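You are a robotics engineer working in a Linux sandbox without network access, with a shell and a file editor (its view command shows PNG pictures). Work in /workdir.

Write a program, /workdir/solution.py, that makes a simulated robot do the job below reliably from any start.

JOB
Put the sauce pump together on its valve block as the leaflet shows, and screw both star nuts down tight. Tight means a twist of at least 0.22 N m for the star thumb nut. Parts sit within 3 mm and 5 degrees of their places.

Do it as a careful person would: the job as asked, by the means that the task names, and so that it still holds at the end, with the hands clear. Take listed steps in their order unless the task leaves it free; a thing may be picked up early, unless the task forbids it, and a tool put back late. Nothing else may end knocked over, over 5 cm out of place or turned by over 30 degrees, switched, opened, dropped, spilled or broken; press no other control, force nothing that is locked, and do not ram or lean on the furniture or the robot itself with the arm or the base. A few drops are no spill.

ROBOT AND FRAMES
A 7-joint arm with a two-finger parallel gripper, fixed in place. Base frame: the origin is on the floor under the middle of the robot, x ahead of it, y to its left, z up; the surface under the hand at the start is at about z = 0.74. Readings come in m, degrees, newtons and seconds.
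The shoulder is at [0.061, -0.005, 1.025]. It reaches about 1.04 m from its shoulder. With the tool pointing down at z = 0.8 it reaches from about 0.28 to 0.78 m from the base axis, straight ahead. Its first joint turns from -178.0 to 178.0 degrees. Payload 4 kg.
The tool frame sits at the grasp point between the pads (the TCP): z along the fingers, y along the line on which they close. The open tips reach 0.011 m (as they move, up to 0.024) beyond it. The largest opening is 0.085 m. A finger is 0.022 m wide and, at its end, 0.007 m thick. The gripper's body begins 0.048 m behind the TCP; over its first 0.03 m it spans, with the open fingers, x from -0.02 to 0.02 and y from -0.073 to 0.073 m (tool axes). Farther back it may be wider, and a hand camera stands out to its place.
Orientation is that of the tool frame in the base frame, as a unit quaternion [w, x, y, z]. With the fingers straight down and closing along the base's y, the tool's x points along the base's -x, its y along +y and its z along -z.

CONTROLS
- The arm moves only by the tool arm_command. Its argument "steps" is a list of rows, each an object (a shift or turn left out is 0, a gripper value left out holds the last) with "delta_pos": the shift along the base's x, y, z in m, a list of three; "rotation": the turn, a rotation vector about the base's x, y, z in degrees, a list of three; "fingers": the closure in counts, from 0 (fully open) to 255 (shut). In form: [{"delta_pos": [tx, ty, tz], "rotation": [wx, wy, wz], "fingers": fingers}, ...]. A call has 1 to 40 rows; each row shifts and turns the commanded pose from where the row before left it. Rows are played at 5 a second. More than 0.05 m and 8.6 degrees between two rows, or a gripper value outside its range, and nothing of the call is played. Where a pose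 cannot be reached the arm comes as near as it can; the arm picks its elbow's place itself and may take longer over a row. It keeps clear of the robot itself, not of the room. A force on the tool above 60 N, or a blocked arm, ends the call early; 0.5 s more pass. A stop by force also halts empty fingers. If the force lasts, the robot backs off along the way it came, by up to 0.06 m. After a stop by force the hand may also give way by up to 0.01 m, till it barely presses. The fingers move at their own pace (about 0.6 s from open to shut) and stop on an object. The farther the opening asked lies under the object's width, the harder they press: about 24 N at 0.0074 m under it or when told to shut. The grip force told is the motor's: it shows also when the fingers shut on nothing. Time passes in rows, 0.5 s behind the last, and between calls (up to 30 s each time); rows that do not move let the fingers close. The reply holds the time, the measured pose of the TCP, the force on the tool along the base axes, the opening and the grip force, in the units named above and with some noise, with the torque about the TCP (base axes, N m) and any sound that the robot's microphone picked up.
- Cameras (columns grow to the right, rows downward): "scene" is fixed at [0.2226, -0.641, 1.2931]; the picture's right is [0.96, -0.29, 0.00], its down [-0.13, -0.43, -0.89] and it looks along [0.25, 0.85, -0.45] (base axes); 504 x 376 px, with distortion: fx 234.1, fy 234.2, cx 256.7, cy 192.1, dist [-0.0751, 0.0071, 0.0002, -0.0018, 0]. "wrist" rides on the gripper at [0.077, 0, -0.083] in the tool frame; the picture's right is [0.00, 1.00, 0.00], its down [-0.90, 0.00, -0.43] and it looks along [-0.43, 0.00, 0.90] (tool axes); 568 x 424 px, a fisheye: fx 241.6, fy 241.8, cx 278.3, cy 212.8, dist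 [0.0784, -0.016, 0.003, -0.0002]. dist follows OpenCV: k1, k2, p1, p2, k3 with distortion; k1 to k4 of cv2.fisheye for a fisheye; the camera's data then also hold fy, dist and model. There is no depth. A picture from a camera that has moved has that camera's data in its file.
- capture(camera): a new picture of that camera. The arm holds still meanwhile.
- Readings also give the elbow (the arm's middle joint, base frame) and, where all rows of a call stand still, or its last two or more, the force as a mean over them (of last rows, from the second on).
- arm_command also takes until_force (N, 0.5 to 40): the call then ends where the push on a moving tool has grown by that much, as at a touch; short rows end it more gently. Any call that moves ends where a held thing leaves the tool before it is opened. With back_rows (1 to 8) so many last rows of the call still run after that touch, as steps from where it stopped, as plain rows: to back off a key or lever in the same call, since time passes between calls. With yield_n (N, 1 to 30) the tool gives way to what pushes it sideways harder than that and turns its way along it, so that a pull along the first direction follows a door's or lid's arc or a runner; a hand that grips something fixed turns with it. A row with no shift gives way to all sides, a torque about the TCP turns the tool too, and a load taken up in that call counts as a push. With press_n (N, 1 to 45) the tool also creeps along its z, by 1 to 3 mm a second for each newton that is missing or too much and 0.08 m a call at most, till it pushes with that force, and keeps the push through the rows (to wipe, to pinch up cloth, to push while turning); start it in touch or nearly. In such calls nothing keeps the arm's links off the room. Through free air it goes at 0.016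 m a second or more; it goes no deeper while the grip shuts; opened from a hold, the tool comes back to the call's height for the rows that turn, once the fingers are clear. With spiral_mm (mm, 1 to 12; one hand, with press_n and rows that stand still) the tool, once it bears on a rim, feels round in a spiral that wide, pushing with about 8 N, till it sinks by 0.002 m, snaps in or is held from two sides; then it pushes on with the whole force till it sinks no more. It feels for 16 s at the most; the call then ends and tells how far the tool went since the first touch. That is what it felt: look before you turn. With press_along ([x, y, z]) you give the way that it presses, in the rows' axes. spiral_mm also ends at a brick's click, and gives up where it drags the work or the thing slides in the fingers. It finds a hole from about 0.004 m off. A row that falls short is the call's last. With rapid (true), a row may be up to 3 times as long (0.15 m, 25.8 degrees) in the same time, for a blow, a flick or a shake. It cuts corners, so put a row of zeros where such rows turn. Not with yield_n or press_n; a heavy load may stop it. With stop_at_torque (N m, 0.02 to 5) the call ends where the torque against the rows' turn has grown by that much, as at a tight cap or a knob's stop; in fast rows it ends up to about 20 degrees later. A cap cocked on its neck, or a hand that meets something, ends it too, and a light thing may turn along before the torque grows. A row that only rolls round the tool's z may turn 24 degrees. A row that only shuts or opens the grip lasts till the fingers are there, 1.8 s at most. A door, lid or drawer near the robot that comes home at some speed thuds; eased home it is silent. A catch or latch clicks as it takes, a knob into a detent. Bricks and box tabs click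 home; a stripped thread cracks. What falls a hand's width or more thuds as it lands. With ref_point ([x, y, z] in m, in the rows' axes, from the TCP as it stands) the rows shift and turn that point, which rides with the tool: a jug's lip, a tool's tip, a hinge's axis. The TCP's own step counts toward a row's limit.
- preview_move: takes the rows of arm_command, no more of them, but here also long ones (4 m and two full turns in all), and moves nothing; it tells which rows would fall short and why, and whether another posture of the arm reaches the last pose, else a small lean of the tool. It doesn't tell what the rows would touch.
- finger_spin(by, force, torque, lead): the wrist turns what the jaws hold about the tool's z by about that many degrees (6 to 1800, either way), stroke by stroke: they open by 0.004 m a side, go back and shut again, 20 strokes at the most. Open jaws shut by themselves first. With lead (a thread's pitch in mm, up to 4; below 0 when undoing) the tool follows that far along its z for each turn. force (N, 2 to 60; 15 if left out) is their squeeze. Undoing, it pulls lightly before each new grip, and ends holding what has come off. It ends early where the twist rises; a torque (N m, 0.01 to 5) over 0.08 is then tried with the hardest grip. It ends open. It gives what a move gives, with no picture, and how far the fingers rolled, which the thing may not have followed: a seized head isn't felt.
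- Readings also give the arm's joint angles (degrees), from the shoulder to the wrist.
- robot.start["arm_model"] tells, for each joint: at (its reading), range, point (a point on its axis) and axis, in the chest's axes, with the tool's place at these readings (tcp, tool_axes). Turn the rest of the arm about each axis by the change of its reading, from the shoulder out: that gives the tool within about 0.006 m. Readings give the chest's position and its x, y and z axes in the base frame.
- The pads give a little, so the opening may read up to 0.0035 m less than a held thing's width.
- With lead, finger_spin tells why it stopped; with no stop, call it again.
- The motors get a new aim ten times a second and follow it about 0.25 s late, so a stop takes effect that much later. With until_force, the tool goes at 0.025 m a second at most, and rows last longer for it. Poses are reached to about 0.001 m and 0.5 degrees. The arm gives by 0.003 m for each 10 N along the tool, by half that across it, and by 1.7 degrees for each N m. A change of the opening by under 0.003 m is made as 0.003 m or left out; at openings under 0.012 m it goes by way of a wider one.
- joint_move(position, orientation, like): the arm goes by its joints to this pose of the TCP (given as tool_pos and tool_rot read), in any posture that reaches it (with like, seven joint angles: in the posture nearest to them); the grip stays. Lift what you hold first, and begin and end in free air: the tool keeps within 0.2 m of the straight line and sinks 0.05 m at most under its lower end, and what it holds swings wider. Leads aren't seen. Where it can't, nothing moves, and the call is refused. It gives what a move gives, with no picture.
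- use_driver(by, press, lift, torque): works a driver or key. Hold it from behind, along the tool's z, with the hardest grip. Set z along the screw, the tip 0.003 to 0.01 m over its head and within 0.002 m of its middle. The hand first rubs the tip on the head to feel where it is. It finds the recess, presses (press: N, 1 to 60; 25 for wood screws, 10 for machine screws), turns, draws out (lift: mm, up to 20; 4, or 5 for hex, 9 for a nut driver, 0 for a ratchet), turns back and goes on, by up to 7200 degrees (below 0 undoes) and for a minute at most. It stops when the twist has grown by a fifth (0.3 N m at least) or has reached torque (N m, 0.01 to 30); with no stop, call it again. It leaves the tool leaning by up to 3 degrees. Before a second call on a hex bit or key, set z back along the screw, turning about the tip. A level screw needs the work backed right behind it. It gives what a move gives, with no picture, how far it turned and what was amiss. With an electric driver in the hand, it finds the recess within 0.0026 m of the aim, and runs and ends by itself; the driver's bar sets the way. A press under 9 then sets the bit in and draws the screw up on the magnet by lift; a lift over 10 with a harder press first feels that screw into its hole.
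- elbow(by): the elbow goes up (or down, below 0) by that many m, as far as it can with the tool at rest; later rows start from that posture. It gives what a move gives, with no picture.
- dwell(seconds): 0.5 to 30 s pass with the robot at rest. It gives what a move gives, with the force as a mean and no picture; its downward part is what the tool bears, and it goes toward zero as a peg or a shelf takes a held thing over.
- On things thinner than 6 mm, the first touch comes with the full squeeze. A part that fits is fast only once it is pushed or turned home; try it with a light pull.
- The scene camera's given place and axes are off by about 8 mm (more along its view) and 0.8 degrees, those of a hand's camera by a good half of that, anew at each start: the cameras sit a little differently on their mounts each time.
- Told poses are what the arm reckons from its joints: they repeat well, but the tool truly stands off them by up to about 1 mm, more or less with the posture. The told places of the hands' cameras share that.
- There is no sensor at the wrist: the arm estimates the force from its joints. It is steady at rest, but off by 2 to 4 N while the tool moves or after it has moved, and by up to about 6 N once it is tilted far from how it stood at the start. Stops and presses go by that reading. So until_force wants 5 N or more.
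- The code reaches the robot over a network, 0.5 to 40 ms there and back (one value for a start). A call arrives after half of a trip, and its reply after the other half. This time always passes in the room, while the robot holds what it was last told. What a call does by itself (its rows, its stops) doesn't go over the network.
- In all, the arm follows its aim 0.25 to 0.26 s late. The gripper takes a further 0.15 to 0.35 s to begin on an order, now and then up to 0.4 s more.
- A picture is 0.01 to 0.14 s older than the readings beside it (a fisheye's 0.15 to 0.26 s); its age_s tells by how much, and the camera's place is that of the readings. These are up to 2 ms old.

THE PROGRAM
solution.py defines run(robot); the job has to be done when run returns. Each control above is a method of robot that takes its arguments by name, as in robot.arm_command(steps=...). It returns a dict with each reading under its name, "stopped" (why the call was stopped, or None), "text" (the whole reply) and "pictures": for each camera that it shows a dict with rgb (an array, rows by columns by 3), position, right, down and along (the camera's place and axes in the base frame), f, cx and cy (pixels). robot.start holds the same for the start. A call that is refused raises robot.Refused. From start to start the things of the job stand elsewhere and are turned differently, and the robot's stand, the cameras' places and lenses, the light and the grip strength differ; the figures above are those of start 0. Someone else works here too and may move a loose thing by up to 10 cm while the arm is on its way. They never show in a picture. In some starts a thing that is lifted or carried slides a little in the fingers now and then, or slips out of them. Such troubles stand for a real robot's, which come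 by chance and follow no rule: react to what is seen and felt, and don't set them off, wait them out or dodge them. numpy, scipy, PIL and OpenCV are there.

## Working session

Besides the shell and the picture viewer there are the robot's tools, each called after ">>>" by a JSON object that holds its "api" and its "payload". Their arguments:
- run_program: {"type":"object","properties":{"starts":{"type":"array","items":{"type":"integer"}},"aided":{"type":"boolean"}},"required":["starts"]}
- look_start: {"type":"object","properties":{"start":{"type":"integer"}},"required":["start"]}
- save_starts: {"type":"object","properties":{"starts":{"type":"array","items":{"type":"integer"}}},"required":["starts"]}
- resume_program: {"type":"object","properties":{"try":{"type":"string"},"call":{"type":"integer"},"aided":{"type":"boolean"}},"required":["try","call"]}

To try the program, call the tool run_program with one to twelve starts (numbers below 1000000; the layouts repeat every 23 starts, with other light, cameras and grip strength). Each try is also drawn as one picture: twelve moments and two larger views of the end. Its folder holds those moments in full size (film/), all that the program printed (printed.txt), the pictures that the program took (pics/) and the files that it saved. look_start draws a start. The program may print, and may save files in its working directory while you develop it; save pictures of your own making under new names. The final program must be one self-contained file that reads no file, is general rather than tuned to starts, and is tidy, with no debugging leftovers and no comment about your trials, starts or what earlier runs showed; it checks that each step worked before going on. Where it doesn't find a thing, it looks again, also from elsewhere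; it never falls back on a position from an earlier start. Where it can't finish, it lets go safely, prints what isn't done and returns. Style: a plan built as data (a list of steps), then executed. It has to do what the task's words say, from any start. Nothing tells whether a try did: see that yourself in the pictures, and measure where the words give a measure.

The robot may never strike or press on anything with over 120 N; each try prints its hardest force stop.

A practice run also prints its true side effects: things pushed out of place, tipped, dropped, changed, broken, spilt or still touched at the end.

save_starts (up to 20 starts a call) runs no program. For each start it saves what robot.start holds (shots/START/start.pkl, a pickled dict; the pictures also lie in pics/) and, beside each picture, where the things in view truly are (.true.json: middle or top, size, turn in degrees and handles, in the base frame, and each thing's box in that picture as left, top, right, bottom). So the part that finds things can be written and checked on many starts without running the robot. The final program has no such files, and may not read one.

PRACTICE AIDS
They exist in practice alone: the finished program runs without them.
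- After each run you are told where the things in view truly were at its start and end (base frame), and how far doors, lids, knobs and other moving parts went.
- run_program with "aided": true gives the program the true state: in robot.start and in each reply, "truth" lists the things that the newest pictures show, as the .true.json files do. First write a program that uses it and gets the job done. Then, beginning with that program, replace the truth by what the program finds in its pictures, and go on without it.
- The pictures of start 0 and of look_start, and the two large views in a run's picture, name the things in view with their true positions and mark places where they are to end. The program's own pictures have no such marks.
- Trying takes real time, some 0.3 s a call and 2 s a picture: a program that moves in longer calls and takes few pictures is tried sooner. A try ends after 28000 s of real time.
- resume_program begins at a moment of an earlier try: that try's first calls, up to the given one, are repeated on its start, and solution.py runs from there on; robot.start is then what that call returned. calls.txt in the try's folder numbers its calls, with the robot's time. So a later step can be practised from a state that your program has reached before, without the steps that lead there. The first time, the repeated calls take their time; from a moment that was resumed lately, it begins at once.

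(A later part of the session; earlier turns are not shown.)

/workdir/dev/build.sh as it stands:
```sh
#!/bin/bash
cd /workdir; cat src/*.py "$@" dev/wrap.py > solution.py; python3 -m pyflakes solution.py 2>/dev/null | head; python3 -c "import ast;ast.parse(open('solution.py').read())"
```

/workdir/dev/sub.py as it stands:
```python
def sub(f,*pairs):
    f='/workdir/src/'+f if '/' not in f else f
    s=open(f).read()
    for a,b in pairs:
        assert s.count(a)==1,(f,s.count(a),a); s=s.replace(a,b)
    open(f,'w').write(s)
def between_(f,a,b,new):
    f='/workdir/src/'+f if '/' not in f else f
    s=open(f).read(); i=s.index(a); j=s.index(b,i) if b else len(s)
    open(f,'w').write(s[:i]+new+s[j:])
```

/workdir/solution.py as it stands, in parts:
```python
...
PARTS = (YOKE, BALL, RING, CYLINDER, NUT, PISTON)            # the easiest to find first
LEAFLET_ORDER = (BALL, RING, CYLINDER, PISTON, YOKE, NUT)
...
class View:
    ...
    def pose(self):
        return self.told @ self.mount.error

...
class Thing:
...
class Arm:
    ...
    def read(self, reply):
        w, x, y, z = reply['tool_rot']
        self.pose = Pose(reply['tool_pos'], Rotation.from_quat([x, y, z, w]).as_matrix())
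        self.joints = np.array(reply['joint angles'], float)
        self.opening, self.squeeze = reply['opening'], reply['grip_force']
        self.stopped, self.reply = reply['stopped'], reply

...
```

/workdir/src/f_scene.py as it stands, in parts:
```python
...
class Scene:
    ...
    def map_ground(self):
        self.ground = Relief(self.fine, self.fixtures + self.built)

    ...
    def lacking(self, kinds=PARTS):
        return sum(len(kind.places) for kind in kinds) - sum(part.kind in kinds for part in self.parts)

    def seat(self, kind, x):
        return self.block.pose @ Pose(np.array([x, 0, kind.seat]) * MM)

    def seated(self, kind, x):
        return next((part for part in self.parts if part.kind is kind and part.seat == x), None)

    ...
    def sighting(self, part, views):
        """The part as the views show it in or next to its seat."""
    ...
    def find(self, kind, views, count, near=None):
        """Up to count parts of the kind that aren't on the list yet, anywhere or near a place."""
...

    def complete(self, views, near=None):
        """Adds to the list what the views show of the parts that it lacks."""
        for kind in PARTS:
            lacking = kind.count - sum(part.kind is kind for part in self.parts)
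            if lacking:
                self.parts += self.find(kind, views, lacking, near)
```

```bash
            self.set_aside()
        self.rise(TABLE + 0.25)


@dataclass
class Step:
    what: str
    action: callable
    arguments: tuple = ()


SURVEY = Step('find the block and the parts', Fitter.survey)
STAND_CLEAR = Step('take the hand clear', Fitter.stand_clear)
PLAN = [
    SURVEY,
    *(Step(f'fit the {kind.name} at {x} mm along the block', Fitter.fit_part, (kind, x))
      for kind in LEAFLET_ORDER for x in kind.places),
    *(Step(f'screw down the nut at {x} mm', Fitter.run_down, (x,)) for x in STUDS[::-1]),
    *(Step(f'tighten the nut at {x} mm', Fitter.tighten, (x,)) for x in STUDS * 2),
    STAND_CLEAR,
]


def carry_out(fitter, step, attempts=8):
    """Does the step, trying again after troubles; tells whether it is done."""
    place = None
    for attempt in range(attempts):
        try:
            if attempt:
                fitter.recover(place)
            step.action(fitter, *step.arguments)
            return True
        except Trouble as trouble:
            print(f'{step.what}: {trouble}')
            place = trouble.place
    return False


def run(robot):
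    fitter = Fitter(robot)
    for number, step in enumerate(PLAN):
        if not carry_out(fitter, step):
            print('Not done:', '; '.join(left.what for left in PLAN[number:] if left is not STAND_CLEAR))
            carry_out(fitter, STAND_CLEAR, 2)
            return
    print('The pump is put together and both nuts are tight.')
E
python3 - <<'E'
exec(open('/workdir/dev/sub.py').read())
sub('e_fit.py',("""    def hides(self, point, eye):
""","""    @property
    def standing(self):
        return self.kind is BALL or abs(self.pose.axis[2]) > 0.9

    def hides(self, point, eye):
"""))
sub('/workdir/dev/test_find.py',("sc.find(kind,V,kind.count)","sc.find(kind,V,len(kind.places))"),("if len(F)<kind.count","if len(F)<len(kind.places)"))
s=open('/workdir/dev/test_plan.py').read().replace("not p.seated","p.seat is None").replace("p.seated=True","p.seat=x; sc.map_ground()")
open('/workdir/dev/test_plan.py','w').write(s)
sub('/workdir/dev/sumlog.py',("r' mm from the middle of the block'","r' mm along the block'"),("if w[1] in('spiral','repose','aside')","if w[1] in('spiral','repose','aside','tamped','round')"),("or n[8]>n[1]+0.12","or '| B' in l"),(" and abs(T[3]-T[4])>3"," and min(abs(T[3]-T[4]),abs(180-T[3]-T[4]))>3"))
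E
dev/build.sh; (python3 dev/test_find.py $(seq 23 34) > /tmp/f1.txt 2>&1 &) ; python3 dev/test_find.py $(seq 35 45) > /tmp/f2.txt 2>&1; sleep 20; cat /tmp/f1.txt /tmp/f2.txt | cut -c1-150
```

```text
23 leaf 0.68 1mm  bar 0.89 bal 0.79 rin 0.73 cyl 0.72 nut 0.71 pis 0.70 4+6s 
24 leaf 0.78 0mm  bar 0.88 bal 0.85 rin 0.84 cyl 0.74 nut 0.67 pis 0.49 8+16s 
25 leaf 0.77 1mm  bar 0.87 bal 0.82 rin 0.78 cyl 0.71 nut 0.70 pis 0.74 5+6s 
26 leaf 0.65 1mm  bar 0.87 bal 0.85 rin 0.80 cyl 0.74 nut 0.60 pis 0.76 5+7s 
27 leaf 0.77 0mm  bar 0.92 bal 0.86 rin 0.78 cyl 0.71 nut 0.73 pis 0.57 4+16s 
28 leaf 0.74 0mm  bar 0.90 bal 0.87 rin 0.84 cyl 0.69 nut 0.68 pis 0.75 5+6s 
29 leaf 0.71 9mm  bar 0.90 bal 0.80 rin 0.80 cyl 0.72 nut 0.71 pis 0.53 4+16s 
30 leaf 0.74 6mm  bar 0.91 bal 0.85 rin 0.81 cyl 0.41 nut 0.59 pis 0.67 5+9s 
31 leaf 0.76 1mm  bar 0.88 bal 0.78 rin 0.84 cyl 0.75 nut 0.69 pis 0.58 5+15s 
32 leaf 0.73 2mm  bar 0.88 bal 0.86 rin 0.85 cyl 0.73 nut 0.68 pis 0.59 7+15s 
33 leaf 0.68 1mm  bar 0.89 bal 0.87 rin 0.81 cyl 0.74 nut 0.70 pis 0.53 4+15s 
34 leaf 0.75 1mm  bar 0.89 bal 0.83 rin 0.79 cyl 0.70 nut 0.69 pis 0.63 4+5s 
35 leaf 0.70 1mm  bar 0.89 bal 0.88 rin 0.82 cyl 0.73 nut 0.39 pis 0.52 6+18s 
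36 leaf 0.68 2mm  bar 0.85 bal 0.86 rin 0.82 cyl 0.69 nut 0.65 pis 0.54 7+18s 
     yoke bar at [ 0.809 -0.01   0.755] err [-1.2  1.8  2. ] tilt 0 vs 9 score 0.85
37 leaf 0.74 7mm  bar 0.88 bal 0.85 rin 0.83 cyl 0.67 nut 0.73 pis 0.69 7+9s 
38 leaf 0.71 3mm  bar 0.87 bal 0.85 rin 0.84 cyl 0.67 nut 0.66 pis 0.58 4+15s 
     piston at [ 0.757 -0.238  0.753] err [ 1.4 -3.3  1.8] tilt 97 vs 99 score 0.60
39 leaf 0.68 1mm  bar 0.92 bal 0.88 rin 0.81 cyl 0.69 nut 0.69 pis 0.60 5+6s 
40 leaf 0.78 2mm  bar 0.88 bal 0.77 rin 0.81 cyl 0.74 nut 0.71 pis 0.61 5+6s 
41 leaf 0.80 1mm  bar 0.89 bal 0.89 rin 0.82 cyl 0.76 nut 0.71 pis 0.70 5+7s 
42 leaf 0.71 3mm  bar 0.87 bal 0.83 rin 0.81 cyl 0.73 nut 0.67 pis 0.51 5+16s 
43 leaf 0.71 1mm  bar 0.92 bal 0.60 rin 0.78 cyl 0.74 nut 0.64 pis 0.65 4+6s 
44 leaf 0.75 1mm  bar 0.87 bal 0.87 rin 0.82 cyl 0.73 nut 0.63 pis 0.59 5+15s 
45 leaf 0.77 1mm  bar 0.90 bal 0.81 rin 0.81 cyl 0.66 nut 0.43 pis 0.50 4+16s Traceback (most recent call last):
  File "<stdin>", line 107, in <module>
  File "<string>", line 9, in between_
ValueError: substring not found
```

```bash
cd /workdir && python3 - <<'E'
exec(open('dev/sub.py').read())
between_('f_scene.py','    def complete',None,'''    def complete(self, views, near=None):
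        """Adds to the list what the views show of the parts that it lacks, be they loose or fallen into a seat."""
        empty = [(kind, x) for kind in LEAFLET_ORDER for x in kind.places if not self.seated(kind, x)]
        for kind, x in empty if near is not None else ():
            part = Thing(kind, self.seat(kind, x), seat=x)
            if kind is empty[0][0] and self.lacking([kind]) and np.linalg.norm((part.pose.p - near)[:2]) < 0.13:
                if self.sighting(part, views).score > max(kind.sure, 0.5):
                    self.parts.append(part)
                    self.map_ground()
        for kind in PARTS:
            if self.lacking([kind]):
                self.parts += self.find(kind, views, self.lacking([kind]), near)


''')
E
dev/build.sh; grep -n "seated\b\|\.count" solution.py | grep -v "scene.seated\|self.seated\|def seated"; (python3 dev/test_plan.py $(seq 23 34) > /tmp/f1.txt 2>&1 &) ; python3 dev/test_plan.py $(seq 35 45) > /tmp/f2.txt 2>&1; sleep 15; cat /tmp/f1.txt /tmp/f2.txt | cut -c1-130
```

```text
1125:                rows[0]['fingers'] = self.counts(opening)
23 0 5s 
24 1 5s 
25 2 5s 
   nut r0.80 tilt0 cost 14.8 slant 24 grip 0 open 52 crowd 0.0 STAGE True 0.5 at [ 0.57 -0.37  0.75]
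   nut r0.63 tilt0 cost 0.1 slant 0 grip 0 open 52 crowd 0.0 seat 0.1
26 3 5s 
   nut r0.46 tilt0 cost 21.5 slant 32 grip 1 open 44 crowd 1.5 STAGE True 0.7 at [ 0.67 -0.15  0.75]
   nut r0.63 tilt0 cost 0.4 slant 0 grip 0 open 52 crowd 0.0 seat 0.2
27 4 25s 
   ring r0.78 tilt0 cost 9.3 slant 16 grip 0 open 49 crowd 4.0 seat 0.2
   piston r0.37 tilt96 cost 33.2 slant 8 grip 3 open 48 crowd 0.0 STAGE False 0.7 at [ 0.44 -0.39  0.76]
   piston r0.54 tilt99 cost 21.2 slant 48 grip 6 open 46 crowd 0.0 STAGE True 1.0 at [0.45 0.24 0.78]
   piston r0.46 tilt0 cost 0.5 slant 0 grip 0 open 28 crowd 0.0 seat 0.2
   bar r0.57 tilt11 cost 9.0 slant 11 grip 11 open 72 crowd 0.0 seat 1.1
28 5 4s 
   bar r0.50 tilt11 cost 8.1 slant 11 grip 5 open 64 crowd 1.5 seat 0.8
29 6 20s 
   ball r0.56 tilt0 cost 11.4 slant 16 grip 3 open 32 crowd 4.0 seat 0.4
   piston r0.48 tilt99 cost 31.9 slant 0 grip 3 open 48 crowd 0.0 STAGE False 0.3 at [0.52 0.12 0.76]
   piston r0.48 tilt99 cost 23.3 slant 48 grip 6 open 46 crowd 0.0 STAGE True 0.9 at [0.52 0.12 0.78]
   piston r0.48 tilt0 cost 0.4 slant 0 grip 0 open 28 crowd 0.0 seat 0.2
30 7 19s 
   ring r0.60 tilt0 cost 6.0 slant 0 grip 2 open 57 crowd 0.0 seat 0.0
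   cylinder r0.58 tilt90 cost 17.8 slant 32 grip 1 open 66 crowd 0.0 STAGE True 0.3 at [-0.28 -0.5   0.78]
   cylinder r0.60 tilt0 cost 0.1 slant 0 grip 0 open 58 crowd 0.0 seat 0.0
   cylinder r0.76 tilt90 cost 20.8 slant 40 grip 1 open 66 crowd 0.0 STAGE True 0.3 at [-0.28 -0.5   0.78]
   cylinder r0.60 tilt0 cost 0.0 slant 0 grip 0 open 58 crowd 0.0 seat 0.0
   nut r0.44 tilt0 cost 18.4 slant 32 grip 0 open 52 crowd 0.0 STAGE True 0.2 at [ 0.22 -0.61  0.75]
   nut r0.63 tilt0 cost 0.1 slant 0 grip 0 open 52 crowd 0.0 seat 0.0
31 8 6s 
   ball r0.56 tilt0 cost 9.4 slant 16 grip 3 open 32 crowd 4.0 seat 0.2
32 9 5s 
   nut r0.83 tilt0 cost 15.1 slant 24 grip 0 open 52 crowd 0.0 STAGE True 0.0 at [0.11 0.63 0.75]
   nut r0.63 tilt0 cost 0.0 slant 0 grip 0 open 52 crowd 0.0 seat 0.0
   nut r0.84 tilt0 cost 15.5 slant 24 grip 0 open 52 crowd 0.0 STAGE True 0.0 at [0.11 0.63 0.75]
   nut r0.63 tilt0 cost 0.1 slant 0 grip 0 open 52 crowd 0.0 seat 0.0
33 10 5s 
   nut r0.73 tilt0 cost 13.4 slant 8 grip 0 open 52 crowd 0.0 STAGE True 0.1 at [ 0.52 -0.43  0.75]
   nut r0.63 tilt0 cost 0.2 slant 0 grip 0 open 52 crowd 0.0 seat 0.1
35 12 26s 
   cylinder r0.78 tilt90 cost 21.5 slant 40 grip 1 open 66 crowd 0.0 STAGE True 0.9 at [0.4  0.23 0.78]
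   cylinder r0.41 tilt0 cost 0.4 slant 0 grip 0 open 58 crowd 0.0 seat 0.3
   piston r0.44 tilt90 cost 33.9 slant 16 grip 4 open 48 crowd 1.5 STAGE False 0.1 at [ 0.38 -0.42  0.76]
   piston r0.53 tilt99 cost 22.7 slant 48 grip 6 open 46 crowd 0.0 STAGE True 0.9 at [0.4  0.23 0.78]
   piston r0.41 tilt0 cost 0.1 slant 0 grip 0 open 28 crowd 0.0 seat 0.1
   nut r0.64 tilt87 cost 30.5 slant 5 grip 0 open 52 crowd 0.0 STAGE False 0.2 at [ 0.38 -0.42  0.76]
   nut r0.53 tilt90 cost 16.7 slant 32 grip 0 open 52 crowd 0.0 STAGE True 0.0 at [0.66 0.11 0.75]
   nut r0.61 tilt0 cost 0.2 slant 0 grip 0 open 52 crowd 0.0 seat 0.0
36 13 6s 
   nut r0.49 tilt0 cost 15.6 slant 8 grip 0 open 44 crowd 1.5 STAGE True 0.3 at [0.06 0.56 0.75]
   nut r0.56 tilt0 cost 0.5 slant 0 grip 0 open 52 crowd 0.0 seat 0.2
   nut r0.48 tilt0 cost 16.8 slant 32 grip 0 open 52 crowd 0.0 STAGE True 0.2 at [0.42 0.24 0.75]
   nut r0.44 tilt0 cost 0.7 slant 0 grip 0 open 52 crowd 0.0 seat 0.3
37 14 5s 
   bar r0.74 tilt5 cost 6.5 slant 7 grip 1 open 64 crowd 0.0 seat 0.6
38 15 24s 
   piston r0.74 tilt97 cost 32.1 slant 8 grip 4 open 48 crowd 0.0 STAGE False 0.0 at [ 0.52 -0.18  0.76]
   piston r0.49 tilt99 cost 22.8 slant 48 grip 6 open 36 crowd 0.0 STAGE True 0.6 at [0.53 0.42 0.78]
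   piston r0.63 tilt0 cost 0.0 slant 0 grip 0 open 28 crowd 0.0 seat 0.0
   nut r0.78 tilt0 cost 14.1 slant 16 grip 0 open 52 crowd 0.0 STAGE True 0.2 at [0.53 0.42 0.75]
   nut r0.63 tilt0 cost 0.0 slant 0 grip 0 open 52 crowd 0.0 seat 0.0
39 16 9s 
   cylinder r0.80 tilt88 cost 17.8 slant 40 grip 0 open 66 crowd 0.0 STAGE True 0.3 at [0.38 0.34 0.78]
   cylinder r0.47 tilt0 cost 0.5 slant 0 grip 0 open 58 crowd 0.0 seat 0.2
   nut r0.23 tilt0 cost 15.5 slant 16 grip 0 open 52 crowd 0.0 STAGE True 0.4 at [ 0.63 -0.27  0.75]
   nut r0.63 tilt0 cost 0.4 slant 0 grip 0 open 52 crowd 0.0 seat 0.2
40 17 13s 
   cylinder r0.51 tilt90 cost 16.4 slant 32 grip 0 open 58 crowd 0.0 STAGE True 0.1 at [ 0.44 -0.31  0.78]
   cylinder r0.48 tilt0 cost 0.3 slant 0 grip 0 open 58 crowd 0.0 seat 0.2
41 18 4s 
   nut r0.28 tilt0 cost 14.1 slant 8 grip 0 open 52 crowd 0.0 STAGE True 0.1 at [0.37 0.55 0.75]
   nut r0.63 tilt0 cost 0.3 slant 0 grip 0 open 52 crowd 0.0 seat 0.1
42 19 4s 
   ring r0.76 tilt0 cost 6.4 slant 16 grip 0 open 49 crowd 1.5 seat 1.3
43 20 5s 
   ball r0.92 tilt0 cost 7.4 slant 40 grip 2 open 40 crowd 0.0 seat 0.0
   ball r0.93 tilt0 cost 8.5 slant 48 grip 2 open 40 crowd 0.0 seat 0.1
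   nut r0.73 tilt0 cost 12.8 slant 8 grip 0 open 52 crowd 0.0 STAGE True 0.0 at [ 0.6  -0.33  0.75]
   nut r0.63 tilt0 cost 0.1 slant 0 grip 0 open 52 crowd 0.0 seat 0.0
44 21 5s 
   nut r0.84 tilt0 cost 15.9 slant 32 grip 0 open 52 crowd 0.0 STAGE True 0.5 at [ 0.43 -0.51  0.75]
   nut r0.63 tilt0 cost 0.0 slant 0 grip 0 open 52 crowd 0.0 seat 0.0
45 22 8s 
   ball r0.90 tilt0 cost 7.7 slant 40 grip 2 open 40 crowd 0.0 seat 0.5
   ring r0.81 tilt0 cost 26.3 slant 24 grip 3 open 57 crowd 0.0 STAGE True 0.7 at [ 0.56 -0.24  0.74]
   ring r0.56 tilt0 cost 6.8 slant 0 grip 2 open 57 crowd 0.0 seat 0.5
   cylinder r0.87 tilt0 cost 7.0 slant 32 grip 0 open 66 crowd 0.0 seat 1.9
   nut r0.50 tilt90 cost 20.8 slant 40 grip 1 open 52 crowd 0.0 STAGE True 0.2 at [ 0.64 -0.22  0.75]
   nut r0.62 tilt0 cost 0.3 slant 0 grip 0 open 52 crowd 0.0 seat 0.1
```

>>> {"api": "run_program", "payload": {"starts": [27,28,29,30,31,35,45], "aided": true}}

```text
start 27: the program ran to its end; ended at 1018 s after 400 calls; force stops 0; side effects: none; picture: runs/014_start27/film.png
truly, at the start (base frame, m): valve ball middle [0.365, 0.495, 0.751], turned 91.0 degrees; seal ring middle [0.621, 0.54, 0.76], turned 68.0 degrees; pump cylinder middle [0.739, 0.226, 0.775], turned -58.0 degrees; piston middle [0.392, -0.168, 0.751], turned -100.0 degrees; valve ball middle [0.381, 0.324, 0.751], turned -108.0 degrees; seal ring middle [0.593, 0.471, 0.76], turned 68.0 degrees; pump cylinder middle [0.495, 0.156, 0.775], turned -67.0 degrees; piston middle [0.719, -0.172, 0.792], turned 128.0 degrees; valve ball middle [0.456, 0.214, 0.751], turned -111.0 degrees; seal ring middle [0.564, 0.402, 0.76], turned 68.0 degrees; pump cylinder middle [0.502, 0.04, 0.775], turned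 -133.0 degrees; piston middle [0.408, -0.023, 0.784], turned -19.0 degrees; yoke bar middle [0.624, -0.058, 0.751], turned 171.0 degrees; star thumb nut middle [0.62, -0.245, 0.758], turned 172.0 degrees; star thumb nut middle [0.437, 0.131, 0.75], turned 83.0 degrees; piston drain board middle [0.6, -0.211, 0.75], turned -100.0 degrees
truly, at the end (base frame, m): pump cylinder middle [0.595, 0.178, 0.833], turned -87.0 degrees; piston middle [0.596, 0.178, 0.843], turned 28.0 degrees; pump cylinder middle [0.595, 0.119, 0.833], turned -66.0 degrees; piston middle [0.595, 0.119, 0.843], turned 159.0 degrees; pump cylinder middle [0.595, 0.061, 0.833], turned -145.0 degrees; piston middle [0.595, 0.061, 0.842], turned -2.0 degrees; yoke bar middle [0.595, 0.121, 0.875], turned 90.0 degrees; star thumb nut middle [0.595, 0.012, 0.892], turned 117.0 degrees; star thumb nut middle [0.595, 0.228, 0.892], turned 124.0 degrees; seal drain board middle [0.604, 0.466, 0.749], turned -112.0 degrees; leaflet middle [0.909, 0.129, 0.873], turned -87.0 degrees

start 28: the program ran to its end; ended at 1469 s after 662 calls; force stops 0; side effects: none; picture: runs/014_start28/film.png
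truly, at the start (base frame, m): valve ball middle [0.801, 0.438, 0.751], turned -139.0 degrees; seal ring middle [0.543, 0.445, 0.76], turned 90.0 degrees; pump cylinder middle [0.665, 0.398, 0.783], turned -16.0 degrees; piston middle [0.459, 0.128, 0.784], turned 159.0 degrees; valve ball middle [0.684, 0.187, 0.751], turned 81.0 degrees; seal ring middle [0.543, 0.37, 0.76], turned 90.0 degrees; pump cylinder middle [0.759, 0.203, 0.775], turned -147.0 degrees; piston middle [0.381, 0.011, 0.784], turned 67.0 degrees; valve ball middle [0.479, -0.019, 0.751], turned -139.0 degrees; seal ring middle [0.543, 0.295, 0.76], turned 90.0 degrees; pump cylinder middle [0.38, 0.401, 0.775], turned -125.0 degrees; piston middle [0.694, 0.133, 0.784], turned -121.0 degrees; yoke bar middle [0.55, -0.104, 0.752], turned -171.0 degrees; star thumb nut middle [0.449, -0.285, 0.758], turned 148.0 degrees; star thumb nut middle [0.526, -0.386, 0.758], turned -79.0 degrees; seal drain board middle [0.555, 0.37, 0.749], turned -90.0 degrees
truly, at the end (base frame, m): pump cylinder middle [0.595, 0.07, 0.833], turned 0.0 degrees; piston middle [0.595, 0.013, 0.842], turned 144.0 degrees; pump cylinder middle [0.594, 0.129, 0.833], turned -102.0 degrees; piston middle [0.594, 0.129, 0.843], turned 82.0 degrees; pump cylinder middle [0.595, 0.013, 0.833], turned -165.0 degrees; piston middle [0.596, 0.071, 0.842], turned -121.0 degrees; yoke bar middle [0.595, 0.07, 0.875], turned -90.0 degrees; star thumb nut middle [0.595, -0.038, 0.892], turned 105.0 degrees; star thumb nut middle [0.595, 0.178, 0.892], turned -15.0 degrees; seal drain board middle [0.555, 0.37, 0.749], turned -90.0 degrees; leaflet middle [0.906, 0.132, 0.873], turned -91.0 degrees
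truly, parts that move: white mailer left inner wall turns from 90 (shut) to 0 (open) degrees: 0 at the start, 0 to 0 on the way, 0 at the end

start 29: the program ran to its end; ended at 1191 s after 469 calls; force stops 0; side effects: none; picture: runs/014_start29/film.png
truly, at the start (base frame, m): valve ball middle [0.536, 0.155, 0.751], turned -136.0 degrees; seal ring middle [0.593, 0.495, 0.76], turned 90.0 degrees; pump cylinder middle [0.426, 0.294, 0.775], turned 122.0 degrees; piston middle [0.458, -0.193, 0.792], turned -34.0 degrees; valve ball middle [0.603, 0.125, 0.751], turned -95.0 degrees; seal ring middle [0.593, 0.42, 0.76], turned 90.0 degrees; pump cylinder middle [0.779, 0.412, 0.775], turned -170.0 degrees; piston middle [0.738, 0.043, 0.784], turned 22.0 degrees; valve ball middle [0.586, 0.602, 0.751], turned 22.0 degrees; seal ring middle [0.593, 0.345, 0.76], turned 90.0 degrees; pump cylinder middle [0.738, 0.144, 0.775], turned -53.0 degrees; piston middle [0.543, 0.007, 0.751], turned 21.0 degrees; yoke bar middle [0.551, -0.267, 0.763], turned -94.0 degrees; star thumb nut middle [0.736, -0.022, 0.75], turned -166.0 degrees; star thumb nut middle [0.694, -0.223, 0.758], turned -93.0 degrees; piston drain board middle [0.57, -0.216, 0.75], turned -104.0 degrees
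truly, at the end (base frame, m): pump cylinder middle [0.645, 0.063, 0.833], turned 105.0 degrees; piston middle [0.645, 0.063, 0.843], turned -3.0 degrees; pump cylinder middle [0.646, 0.178, 0.833], turned -109.0 degrees; piston middle [0.645, 0.121, 0.842], turned 22.0 degrees; pump cylinder middle [0.645, 0.121, 0.833], turned -54.0 degrees; piston middle [0.646, 0.178, 0.842], turned -78.0 degrees; yoke bar middle [0.645, 0.12, 0.875], turned -90.0 degrees; star thumb nut middle [0.645, 0.228, 0.892], turned 93.0 degrees; star thumb nut middle [0.645, 0.012, 0.892], turned -8.0 degrees; seal drain board middle [0.605, 0.42, 0.749], turned -90.0 degrees; leaflet middle [0.914, 0.133, 0.873], turned -82.0 degrees

start 30: the program ran to its end; ended at 1136 s after 483 calls; force stops 0; side effects: none; picture: runs/014_start30/film.png
truly, at the start (base frame, m): valve ball middle [0.723, -0.394, 0.751], turned -179.0 degrees; seal ring middle [0.59, -0.447, 0.76], turned 7.0 degrees; pump cylinder middle [0.576, -0.265, 0.76], turned 174.0 degrees; piston middle [0.174, -0.56, 0.784], turned 166.0 degrees; valve ball middle [0.474, -0.415, 0.759], turned 173.0 degrees; seal ring middle [0.515, -0.455, 0.76], turned 7.0 degrees; pump cylinder middle [0.374, -0.476, 0.779], turned 108.0 degrees; piston middle [-0.179, -0.655, 0.784], turned 139.0 degrees; valve ball middle [0.336, -0.383, 0.751], turned -120.0 degrees; seal ring middle [0.441, -0.464, 0.76], turned 7.0 degrees; pump cylinder middle [0.441, -0.655, 0.759], turned 9.0 degrees; piston middle [-0.185, -0.271, 0.784], turned 54.0 degrees; yoke bar middle [0.147, -0.346, 0.751], turned -175.0 degrees; star thumb nut middle [0.079, -0.583, 0.75], turned 102.0 degrees; star thumb nut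 middle [0.131, -0.432, 0.75], turned -77.0 degrees; piston drain board middle [-0.08, -0.455, 0.75], turned -180.0 degrees
truly, at the end (base frame, m): piston middle [0.22, -0.496, 0.842], turned 166.0 degrees; piston middle [0.278, -0.495, 0.842], turned -176.0 degrees; piston middle [0.163, -0.496, 0.842], turned 114.0 degrees; yoke bar middle [0.22, -0.495, 0.875], turned 180.0 degrees; star thumb nut middle [0.112, -0.495, 0.892], turned 26.0 degrees; star thumb nut middle [0.328, -0.495, 0.892], turned -150.0 degrees; seal drain board middle [0.517, -0.467, 0.749], turned -173.0 degrees; leaflet middle [0.157, -0.788, 0.873], turned -179.0 degrees

start 31: the program ran to its end; ended at 1098 s after 459 calls; force stops 0; side effects: none; picture: runs/014_start31/film.png
truly, at the start (base frame, m): valve ball middle [0.429, 0.188, 0.751], turned -100.0 degrees; seal ring middle [0.493, 0.545, 0.76], turned 90.0 degrees; pump cylinder middle [0.562, 0.666, 0.775], turned 29.0 degrees; piston middle [0.377, 0.212, 0.784], turned 42.0 degrees; seal ring middle [0.493, 0.47, 0.76], turned 90.0 degrees; pump cylinder middle [0.747, 0.5, 0.775], turned -52.0 degrees; piston middle [0.485, -0.082, 0.792], turned -33.0 degrees; valve ball middle [0.691, 0.248, 0.751], turned 137.0 degrees; seal ring middle [0.493, 0.395, 0.76], turned 90.0 degrees; pump cylinder middle [0.341, 0.341, 0.775], turned -80.0 degrees; piston middle [0.68, -0.013, 0.784], turned 37.0 degrees; yoke bar middle [0.385, -0.233, 0.762], turned 163.0 degrees; star thumb nut middle [0.679, 0.133, 0.75], turned -157.0 degrees; star thumb nut middle [0.351, 0.028, 0.75], turned 179.0 degrees
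truly, at the end (base frame, m): pump cylinder middle [0.544, 0.228, 0.833], turned -23.0 degrees; piston middle [0.544, 0.228, 0.843], turned 26.0 degrees; pump cylinder middle [0.544, 0.17, 0.833], turned -113.0 degrees; piston middle [0.545, 0.111, 0.842], turned -3.0 degrees; pump cylinder middle [0.545, 0.111, 0.833], turned -109.0 degrees; piston middle [0.544, 0.17, 0.842], turned 49.0 degrees; yoke bar middle [0.545, 0.17, 0.875], turned -90.0 degrees; star thumb nut middle [0.545, 0.062, 0.892], turned 121.0 degrees; star thumb nut middle [0.545, 0.278, 0.892], turned -114.0 degrees; seal drain board middle [0.505, 0.47, 0.749], turned -90.0 degrees; leaflet middle [0.835, 0.171, 0.873], turned -93.0 degrees

start 35: the program ran to its end; ended at 1118 s after 598 calls; force stops 0; side effects: none; picture: runs/014_start35/film.png
truly, at the start (base frame, m): valve ball middle [0.615, 0.412, 0.759], turned -33.0 degrees; seal ring middle [0.519, 0.49, 0.76], turned 74.0 degrees; pump cylinder middle [0.636, 0.075, 0.775], turned 67.0 degrees; piston middle [0.652, -0.035, 0.784], turned 148.0 degrees; valve ball middle [0.452, 0.471, 0.759], turned 12.0 degrees; seal ring middle [0.499, 0.418, 0.76], turned 74.0 degrees; pump cylinder middle [0.573, 0.586, 0.759], turned -20.0 degrees; piston middle [0.405, -0.247, 0.792], turned -173.0 degrees; valve ball middle [0.657, 0.163, 0.751], turned -115.0 degrees; seal ring middle [0.479, 0.346, 0.76], turned 74.0 degrees; pump cylinder middle [0.428, 0.21, 0.775], turned -119.0 degrees; piston middle [0.497, -0.036, 0.758], turned 172.0 degrees; yoke bar middle [0.401, 0.061, 0.747], turned 134.0 degrees; star thumb nut middle [0.574, -0.388, 0.755], turned 0.0 degrees; star thumb nut middle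 [0.332, -0.225, 0.75], turned -124.0 degrees; seal drain board middle [0.51, 0.415, 0.749], turned -106.0 degrees
truly, at the end (base frame, m): pump cylinder middle [0.545, 0.012, 0.833], turned 67.0 degrees; piston middle [0.545, 0.012, 0.842], turned 147.0 degrees; pump cylinder middle [0.545, 0.127, 0.833], turned 44.0 degrees; piston middle [0.545, 0.069, 0.842], turned -129.0 degrees; pump cylinder middle [0.545, 0.069, 0.833], turned -134.0 degrees; piston middle [0.544, 0.127, 0.842], turned 146.0 degrees; yoke bar middle [0.545, 0.07, 0.875], turned 90.0 degrees; star thumb nut middle [0.634, 0.234, 0.75], turned 12.0 degrees; star thumb nut middle [0.545, -0.038, 0.897], turned -74.0 degrees; seal drain board middle [0.51, 0.415, 0.749], turned -106.0 degrees; leaflet middle [0.834, -0.016, 0.873], turned -94.0 degrees
truly, parts that move: white mailer left inner wall turns from 90 (shut) to 0 (open) degrees: 0 at the start, 0 to 0 on the way, 0 at the end

start 45: the program ran to its end; ended at 965 s after 391 calls; force stops 0; side effects: none; picture: runs/014_start45/film.png
truly, at the start (base frame, m): valve ball middle [0.502, 0.356, 0.751], turned -135.0 degrees; seal ring middle [0.543, 0.645, 0.76], turned 90.0 degrees; pump cylinder middle [0.408, 0.373, 0.775], turned -64.0 degrees; piston middle [0.63, -0.197, 0.784], turned 179.0 degrees; valve ball middle [0.542, 0.423, 0.751], turned -2.0 degrees; seal ring middle [0.543, 0.57, 0.76], turned 90.0 degrees; pump cylinder middle [0.508, 0.749, 0.775], turned -60.0 degrees; piston middle [0.395, -0.043, 0.784], turned -45.0 degrees; valve ball middle [0.735, 0.595, 0.751], turned -117.0 degrees; seal ring middle [0.543, 0.495, 0.76], turned 90.0 degrees; pump cylinder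 middle [0.698, 0.192, 0.775], turned -14.0 degrees; piston middle [0.571, -0.028, 0.792], turned -110.0 degrees; yoke bar middle [0.486, 0.195, 0.752], turned -51.0 degrees; star thumb nut middle [0.526, -0.174, 0.755], turned -164.0 degrees; star thumb nut middle [0.488, -0.035, 0.758], turned -91.0 degrees; piston drain board middle [0.589, -0.01, 0.75], turned -84.0 degrees
truly, at the end (base frame, m): pump cylinder middle [0.594, 0.271, 0.833], turned -95.0 degrees; piston middle [0.594, 0.212, 0.842], turned -136.0 degrees; pump cylinder middle [0.594, 0.329, 0.833], turned -31.0 degrees; piston middle [0.595, 0.329, 0.843], turned 0.0 degrees; pump cylinder middle [0.594, 0.212, 0.833], turned -15.0 degrees; piston middle [0.594, 0.271, 0.842], turned -79.0 degrees; yoke bar middle [0.595, 0.27, 0.875], turned -90.0 degrees; star thumb nut middle [0.595, 0.378, 0.892], turned -129.0 degrees; star thumb nut middle [0.595, 0.162, 0.892], turned -143.0 degrees; seal drain board middle [0.555, 0.57, 0.749], turned -90.0 degrees; leaflet middle [0.908, 0.174, 0.873], turned -84.0 degrees
```

```bash
cd /workdir; python3 dev/sumlog.py '014_start*' 30 | cut -c1-165 | head -130; python3 dev/sumlog.py '014_start*' 0 | tail -1
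```

```text
== 014_start27
   ring 170.9 hold 0.78 0.4 -0.0 2.5/0.0 -0.1 0.1 | 0.77 1.9 -0.0 0.3/-0.0 1.6 0.0 | A TRUE 1.1 0.1 2.9 tilt 1 (0)
   ring 193.7 hold 0.84 0.7 -0.0 2.5/0.0 -0.2 0.0 | 0.85 1.0 -0.0 2.1/0.1 -0.3 0.0 | A TRUE 1.3 -0.5 2.6 tilt 0 (0)
   cylinder 236.5 sighting 0.23 478 -0.1 -0.9 -0.4/-0.3 -0.2 -0.0 | TRUE 0.1 -0.8 0.0 tilt 0 (0)
   cylinder 275.2 hold 0.71 -0.6 -0.1 4.7/0.6 -0.3 0.1 | 0.71 -0.6 -0.1 4.5/0.6 -0.4 0.1 | A TRUE -0.5 -0.9 4.1 tilt 1 (0)
   cylinder 284.2 sighting 0.41 483 -0.2 -0.6 -0.4/-0.1 -0.3 0.0 | TRUE 0.2 -0.8 0.0 tilt 0 (0)
   fit the piston at 0: the piston is no longer where it was
   piston 329.5 round [886.9 -98.4 921. ] bar 0.92 tilt 10 piston 0.59 tilt 3 lacking 0
   piston 381.5 aside piston [ 438.2 -390. 755.2] tilt 90 drop 0.0
   piston 403.8 round [ 438.2 -390. 755.2] piston 0.76 tilt 99 lacking 0
   piston 441.2 aside piston [450.2 238. 784.5] tilt 0 drop 0.0
   The pump is put together and both nuts are tight.
   real 963 cpu 101
== 014_start28
   ball 105.2 hold 0.83 2.2 0.0 -3.8/0.0 -0.0 -0.0 | 0.85 -1.8 0.0 0.2/-0.0 0.0 0.0 | A TRUE 1.0 0.5 -1.9 tilt 1 (32)
   ring 165.8 sighting 0.58 337 0.0 -0.1 -0.1/-0.0 -0.1 -0.0 | TRUE 2.3 4.1 7.4 tilt 29 (0)
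   ring 170.3 tamped 10.2
   ring 172.7 sighting 0.52 366 -0.2 0.3 -0.0/-0.0 -0.1 -0.0 | TRUE 1.3 3.1 7.4 tilt 22 (0)
   ring 175.1 sighting 0.55 354 -0.3 0.2 -0.1/-0.1 -0.0 0.0 | TRUE 1.3 3.1 7.4 tilt 22 (0)
   ring 181.5 sighting 0.66 321 0.6 0.2 -0.2/0.1 0.0 -0.0 | TRUE 1.3 3.1 7.4 tilt 22 (0)
   cylinder 220.2 stop lag 0.0 stopped in row 6: the held thing left the tool; the commanded pose is now the measured one [-2.5, 0.9, 1.3]
   fit the pump cylinder at -58: the pump cylinder left the fingers
   cylinder 237.4 round [380. 401.8 833.7] cylinder 0.81 tilt 0 lacking 0
   cylinder 278.9 hold 0.60 -0.5 0.1 3.7/-0.1 0.0 -0.0 | 0.70 1.6 0.3 3.4/-0.9 4.4 -0.1 | A TRUE -0.8 -0.0 5.1 tilt 1 (0)
   cylinder 286.2 left 0.0 -0.4 1.9/0.2 -0.1 0.2 | [-0.3, 1.8, 2.4] 
   nut 494.8 stop lag 0.0 stopped in row 10: the held thing left the tool; the commanded pose is now the measured one [0.6, 0.5, 0.0]
   fit the star thumb nut at 108: the star thumb nut left the fingers
   nut 511.8 round [ 612. -198.7 956. ] lacking 1
   nut 529.1 sighting 0.00 723 0.2 0.3 -2.2/-0.1 0.1 28.6 | TRUE 0.3 -215.9 -2.1 tilt 0 (0)
   nut 529.1 round [594.7 69.9 740.1] lacking 1
   nut 584.4 round [ 603.8 -400.9 755.1] lacking 1
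   fit the star thumb nut at 108: no star thumb nut was found that the hand could take
   nut 602.5 round [ 604.5 -400.9 847.9] lacking 1
   nut 657.2 round [ 604.6 -400.8 755.4] nut 0.52 tilt 88 lacking 0
   nut 668.8 stop lag 0.0 stopped in row 5: the held thing left the tool; the commanded pose is now the measured one [-1.1, 1.5, 0.8]
   fit the star thumb nut at 108: the star thumb nut left the fingers
   nut 687.2 round [ 600.8 -401.5 804.2] lacking 1
   nut 740.8 round [ 605.1 -394.2 755.2] lacking 1
   fit the star thumb nut at 108: no star thumb nut was found that the hand could take
   nut 759.0 round [ 605.4 -394.8 852.5] lacking 1
   nut 814.9 round [ 604.6 -394.4 755.4] lacking 1
   fit the star thumb nut at 108: no star thumb nut was found that the hand could take
   nut 833.0 round [ 605.7 -395.2 852.1] lacking 1
   nut 888.0 round [ 605.1 -394.1 755. ] lacking 1
   The pump is put together and both nuts are tight.
   real 1282 cpu 123
== 014_start29
   ring 181.8 sighting 0.53 382 0.5 -0.1 -0.1/0.0 0.1 0.0 | TRUE 2.1 3.8 7.5 tilt 27 (0)
   ring 186.2 tamped 10.6
   ring 188.5 sighting 0.53 354 0.1 -0.0 -0.2/0.0 0.1 -0.0 | TRUE 1.1 2.8 6.5 tilt 21 (0)
   ring 195.7 sighting 0.56 374 -0.2 0.7 -0.1/-0.1 -0.1 -0.0 | TRUE 1.1 2.8 6.5 tilt 21 (0)
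   ring 202.0 sighting 0.70 341 0.6 0.2 -0.2/0.1 -0.0 0.0 | TRUE 1.1 2.8 6.5 tilt 21 (0)
   ring 214.3 stop lag 0.0 stopped in row 4: the held thing left the tool; the commanded pose is now the measured one [0.9, 1.1, 1.2]
   fit the seal ring at 58: the seal ring left the fingers
   ring 230.2 round [589.1 494.7 806. ] ring 0.91 tilt 0 lacking 0
   cylinder 270.7 hold 0.59 0.0 -0.0 4.8/-0.1 0.4 -0.0 | 0.59 -0.1 -0.0 4.9/-0.1 0.6 0.0 | A TRUE 0.9 -0.3 4.1 tilt 1 (0)
   piston 396.8 aside piston [522. 122. 755.2] tilt 90 drop 0.0
   piston 420.2 round [522. 122. 755.2] piston 0.71 tilt 97 lacking 0
   piston 453.5 aside piston [ 466. -398. 784.5] tilt 0 drop 0.0
   yoke 506.4 aside yoke bar [522. 122. 747.] tilt 0 drop 1.6
   tighten the nut at 108 mm: the nut did not get tight
   nut1168.0 round [631.1 204.1 946.4] lacking 0
   The pump is put together and both nuts are tight.
   real 1152 cpu 96
== 014_start30
   ring 175.7 sighting 0.53 385 0.3 0.1 -0.0/-0.0 0.1 0.0 | TRUE -3.1 3.8 7.5 tilt 31 (0)
   ring 179.9 tamped -0.1
   cylinder 252.1 aside pump cylinder [-278. -496. 760.] tilt 90 drop 0.0
   cylinder 279.4 round [-278. -496. 760.] piston 0.78 tilt 1 cylinder 0.85 tilt 89 lackin
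   cylinder 323.4 aside pump cylinder [ 326. -384. 775.] tilt 0 drop 0.0
   cylinder 380.0 aside pump cylinder [-278. -496. 775.] tilt 0 drop 0.0
   piston 477.0 aside piston [ 218. -608. 784.5] tilt 0 drop 0.0
   yoke 521.5 aside yoke bar [-278. -496. 747.] tilt 0 drop 1.2
   nut 646.7 aside star thumb nut [ 218. -372. 750.] tilt 0 drop 0.0
   tighten the nut at 108 mm: the nut did not go down its stud
   nut1100.7 round [ 327.2 -496.7 945.7] lacking 0
   The pump is put together and both nuts are tight.
   real 1059 cpu 103
== 014_start31
   ring 161.7 hold 0.91 0.0 0.0 2.0/0.0 0.1 -0.1 | 0.92 1.0 0.0 0.6/-0.0 1.9 -0.1 | A TRUE -0.4 -0.6 3.1 tilt 0 (1)
   cylinder 223.3 sighting 0.32 478 0.5 -0.7 -0.4/-0.2 -0.3 0.0 | TRUE 0.1 -0.7 -0.1 tilt 0 (0)
   cylinder 241.8 stop lag 0.0 stopped in row 16: the held thing left the tool; the commanded pose is now the measured one [-0.5, -1.6, -3.9]
   fit the pump cylinder at 0: the pump cylinder left the fingers
   cylinder 258.5 sighting 0.00 1152 0.0 0.0 0.1/0.0 -1.0 0.0 | TRUE 0.1 -58.7 -0.1 tilt 0 (0)
   cylinder 258.5 sighting 0.00 1430 -0.3 -0.1 -0.2/0.0 -0.6 0.0 | TRUE 0.1 -116.7 -0.1 tilt 0 (0)
   cylinder 258.5 round [575.6 241.1 974.4] nut 0.74 tilt 0 piston 0.77 tilt 0 lacking 1
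   cylinder 274.4 sighting 0.00 1762 0.3 0.3 0.4/0.6 -0.2 -0.0 | TRUE 0.1 -58.7 -0.1 tilt 0 (0)
   cylinder 274.4 sighting 0.00 1267 -0.3 0.1 -0.3/-0.0 0.3 -0.0 | TRUE 0.1 -116.7 -0.1 tilt 0 (0)
   cylinder 274.4 round [544.9 169.7 740.1] nut 0.76 tilt 0 piston 0.77 tilt 0 lacking 1
   fit the pump cylinder at 58: no pump cylinder was found that the hand could take
   cylinder 364.5 round [758.2 419.7 758. ] cylinder 0.82 tilt 89 lacking 0
   cylinder 380.6 aside pump cylinder [ 674. -124. 760.] tilt 90 drop 0.0
   cylinder 407.1 round [ 674. -124. 760.] piston 0.84 tilt 0 piston 0.59 tilt 0 cylinder 
   cylinder 434.8 aside pump cylinder [426. 280. 775.] tilt 0 drop 0.0
   cylinder 436.4 stop lag 0.0 stopped in row 4: the held thing left the tool; the commanded pose is now the measured one [-0.7, 0.7, -3.4]
   fit the pump cylinder at 58: the pump cylinder left the fingers
   cylinder 453.1 round [ 682.6 -116.7 936.6] piston 0.84 tilt 0 piston 0.62 tilt 0 cylind
   cylinder 467.6 aside pump cylinder [426. 280. 775.] tilt 0 drop 0.0
   nut 695.3 hold 0.23 -0.0 -0.0 -1.9/-0.1 -0.0 0.1 | 0.24 0.7 -0.0 -2.6/-0.1 1.1 0.1 | A TRUE -0.1 0.0 0.9 tilt 1 (0)
   The pump is put together and both nuts are tight.
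   real 1006 cpu 89
== 014_start35
    93.2 round [ 573.4 -385.7 755.6] lacking 1
   ball 134.3 hold 0.54 -0.0 -0.0 -0.8/-0.0 0.0 0.0 | 0.74 -3.0 0.0 3.7/0.0 -0.0 -0.0 | B TRUE -0.3 0.6 0.4 tilt 0 (0)
   ball 135.9 hold 0.77 0.0 -0.0 -0.1/0.0 -0.0 -0.0 | 0.76 0.5 -0.0 -0.7/-0.0 0.0 0.0 | A TRUE 2.6 0.7 -3.4 tilt 0 (0)
   ring 239.1 sighting 0.51 351 0.1 -0.1 -0.0/-0.1 0.1 -0.0 | TRUE -2.4 -4.0 7.5 tilt 31 (0)
   ring 243.2 tamped 10.3
   ring 245.4 sighting 0.42 333 0.3 -0.4 -0.1/-0.1 0.0 -0.0 | TRUE -1.4 -3.0 7.5 tilt 24 (0)
   ring 247.0 sighting 0.72 284 -0.2 -0.6 -0.0/-0.0 0.0 0.0 | TRUE -1.4 -3.0 7.5 tilt 24 (0)
   cylinder 309.5 aside pump cylinder [ 498. -428. 775.] tilt 0 drop 0.0
   piston 373.9 sighting 0.44 133 -0.0 0.4 -0.0/-0.0 -0.2 0.0 | TRUE 0.3 -1.0 0.5 tilt 0 (0)
   piston 399.4 sighting 0.42 136 0.4 -0.9 -0.0/-0.2 0.1 -0.0 | TRUE 0.4 -2.0 0.5 tilt 0 (0)
   piston 415.7 hold 0.66 0.0 -0.0 0.3/0.0 0.4 0.2 | 0.66 -0.4 -0.0 1.2/0.0 0.9 0.1 | A TRUE 2.7 -0.3 0.8 tilt 86 (86)
   piston 415.7 aside piston [ 418. -428. 755.2] tilt 90 drop 0.0
   piston 420.6 hold 0.65 0.0 -0.0 0.2/0.0 0.3 0.0 | 0.66 -0.3 -0.1 1.4/0.0 1.4 0.0 | A TRUE 2.9 0.4 -0.5 tilt 91 (90)
   piston 441.6 round [ 418. -428. 755.2] piston 0.75 tilt 99 lacking 1
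   piston 482.4 aside piston [662. 108. 784.5] tilt 0 drop 0.0
   fit the piston at 58: the yoke bar is no longer where it was
   piston 517.9 round [400. 61.8 747. ] bar 0.95 tilt 0 lacking 1
   piston 535.8 round [544.5 71.1 740. ] piston 0.82 tilt 0 bar 0.95 tilt 0 lacking 1
   piston 593.2 round [ 573.2 -386.6 756. ] lacking 1
   fit the star thumb nut at 108: no star thumb nut was found that the hand could take
   nut 742.8 round [545.1 -36.8 949. ] lacking 1
   nut 759.6 sighting 0.00 664 -0.2 0.3 1.9/-0.0 -0.0 7.3 | TRUE 0.6 -217.0 -2.0 tilt 0 (0)
   nut 759.6 round [544.5 71.1 740. ] lacking 1
   nut 814.4 round [ 574.6 -390.8 750. ] lacking 1
   fit the star thumb nut at 108: no star thumb nut was found that the hand could take
   nut 832.6 round [ 574.9 -390.8 851.2] lacking 1
   nut 891.9 round [ 574.5 -386.1 754.2] nut 0.53 tilt 89 lacking 0
   nut 909.1 aside star thumb nut [ 418. -428. 756.8] tilt 90 drop 0.0
hold ball 0.00/0.78/0.86; hold cylinder 0.53/0.73/0.87; hold nut 0.06/0.66/0.82; hold piston 0.49/0.80/0.89; hold ring 0.71/0.84/0.94; hold yoke 0.90/0.94/0.96; left cylinder -1.30/-0.60/1.90; left nut -0.30/0.30/4.10; left piston -1.70/-0.60/0.90; left yoke -1.00/-0.10/1.30; sight ball 0.66/0.69/0.74; sight cylinder 0.00/0.59/0.89; sight nut 0.00/0.71/0.77; sight piston 0.42/0.63/0.73; sight ring 0.42/0.85/0.95; sight yoke 0.83/0.87/0.89
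```

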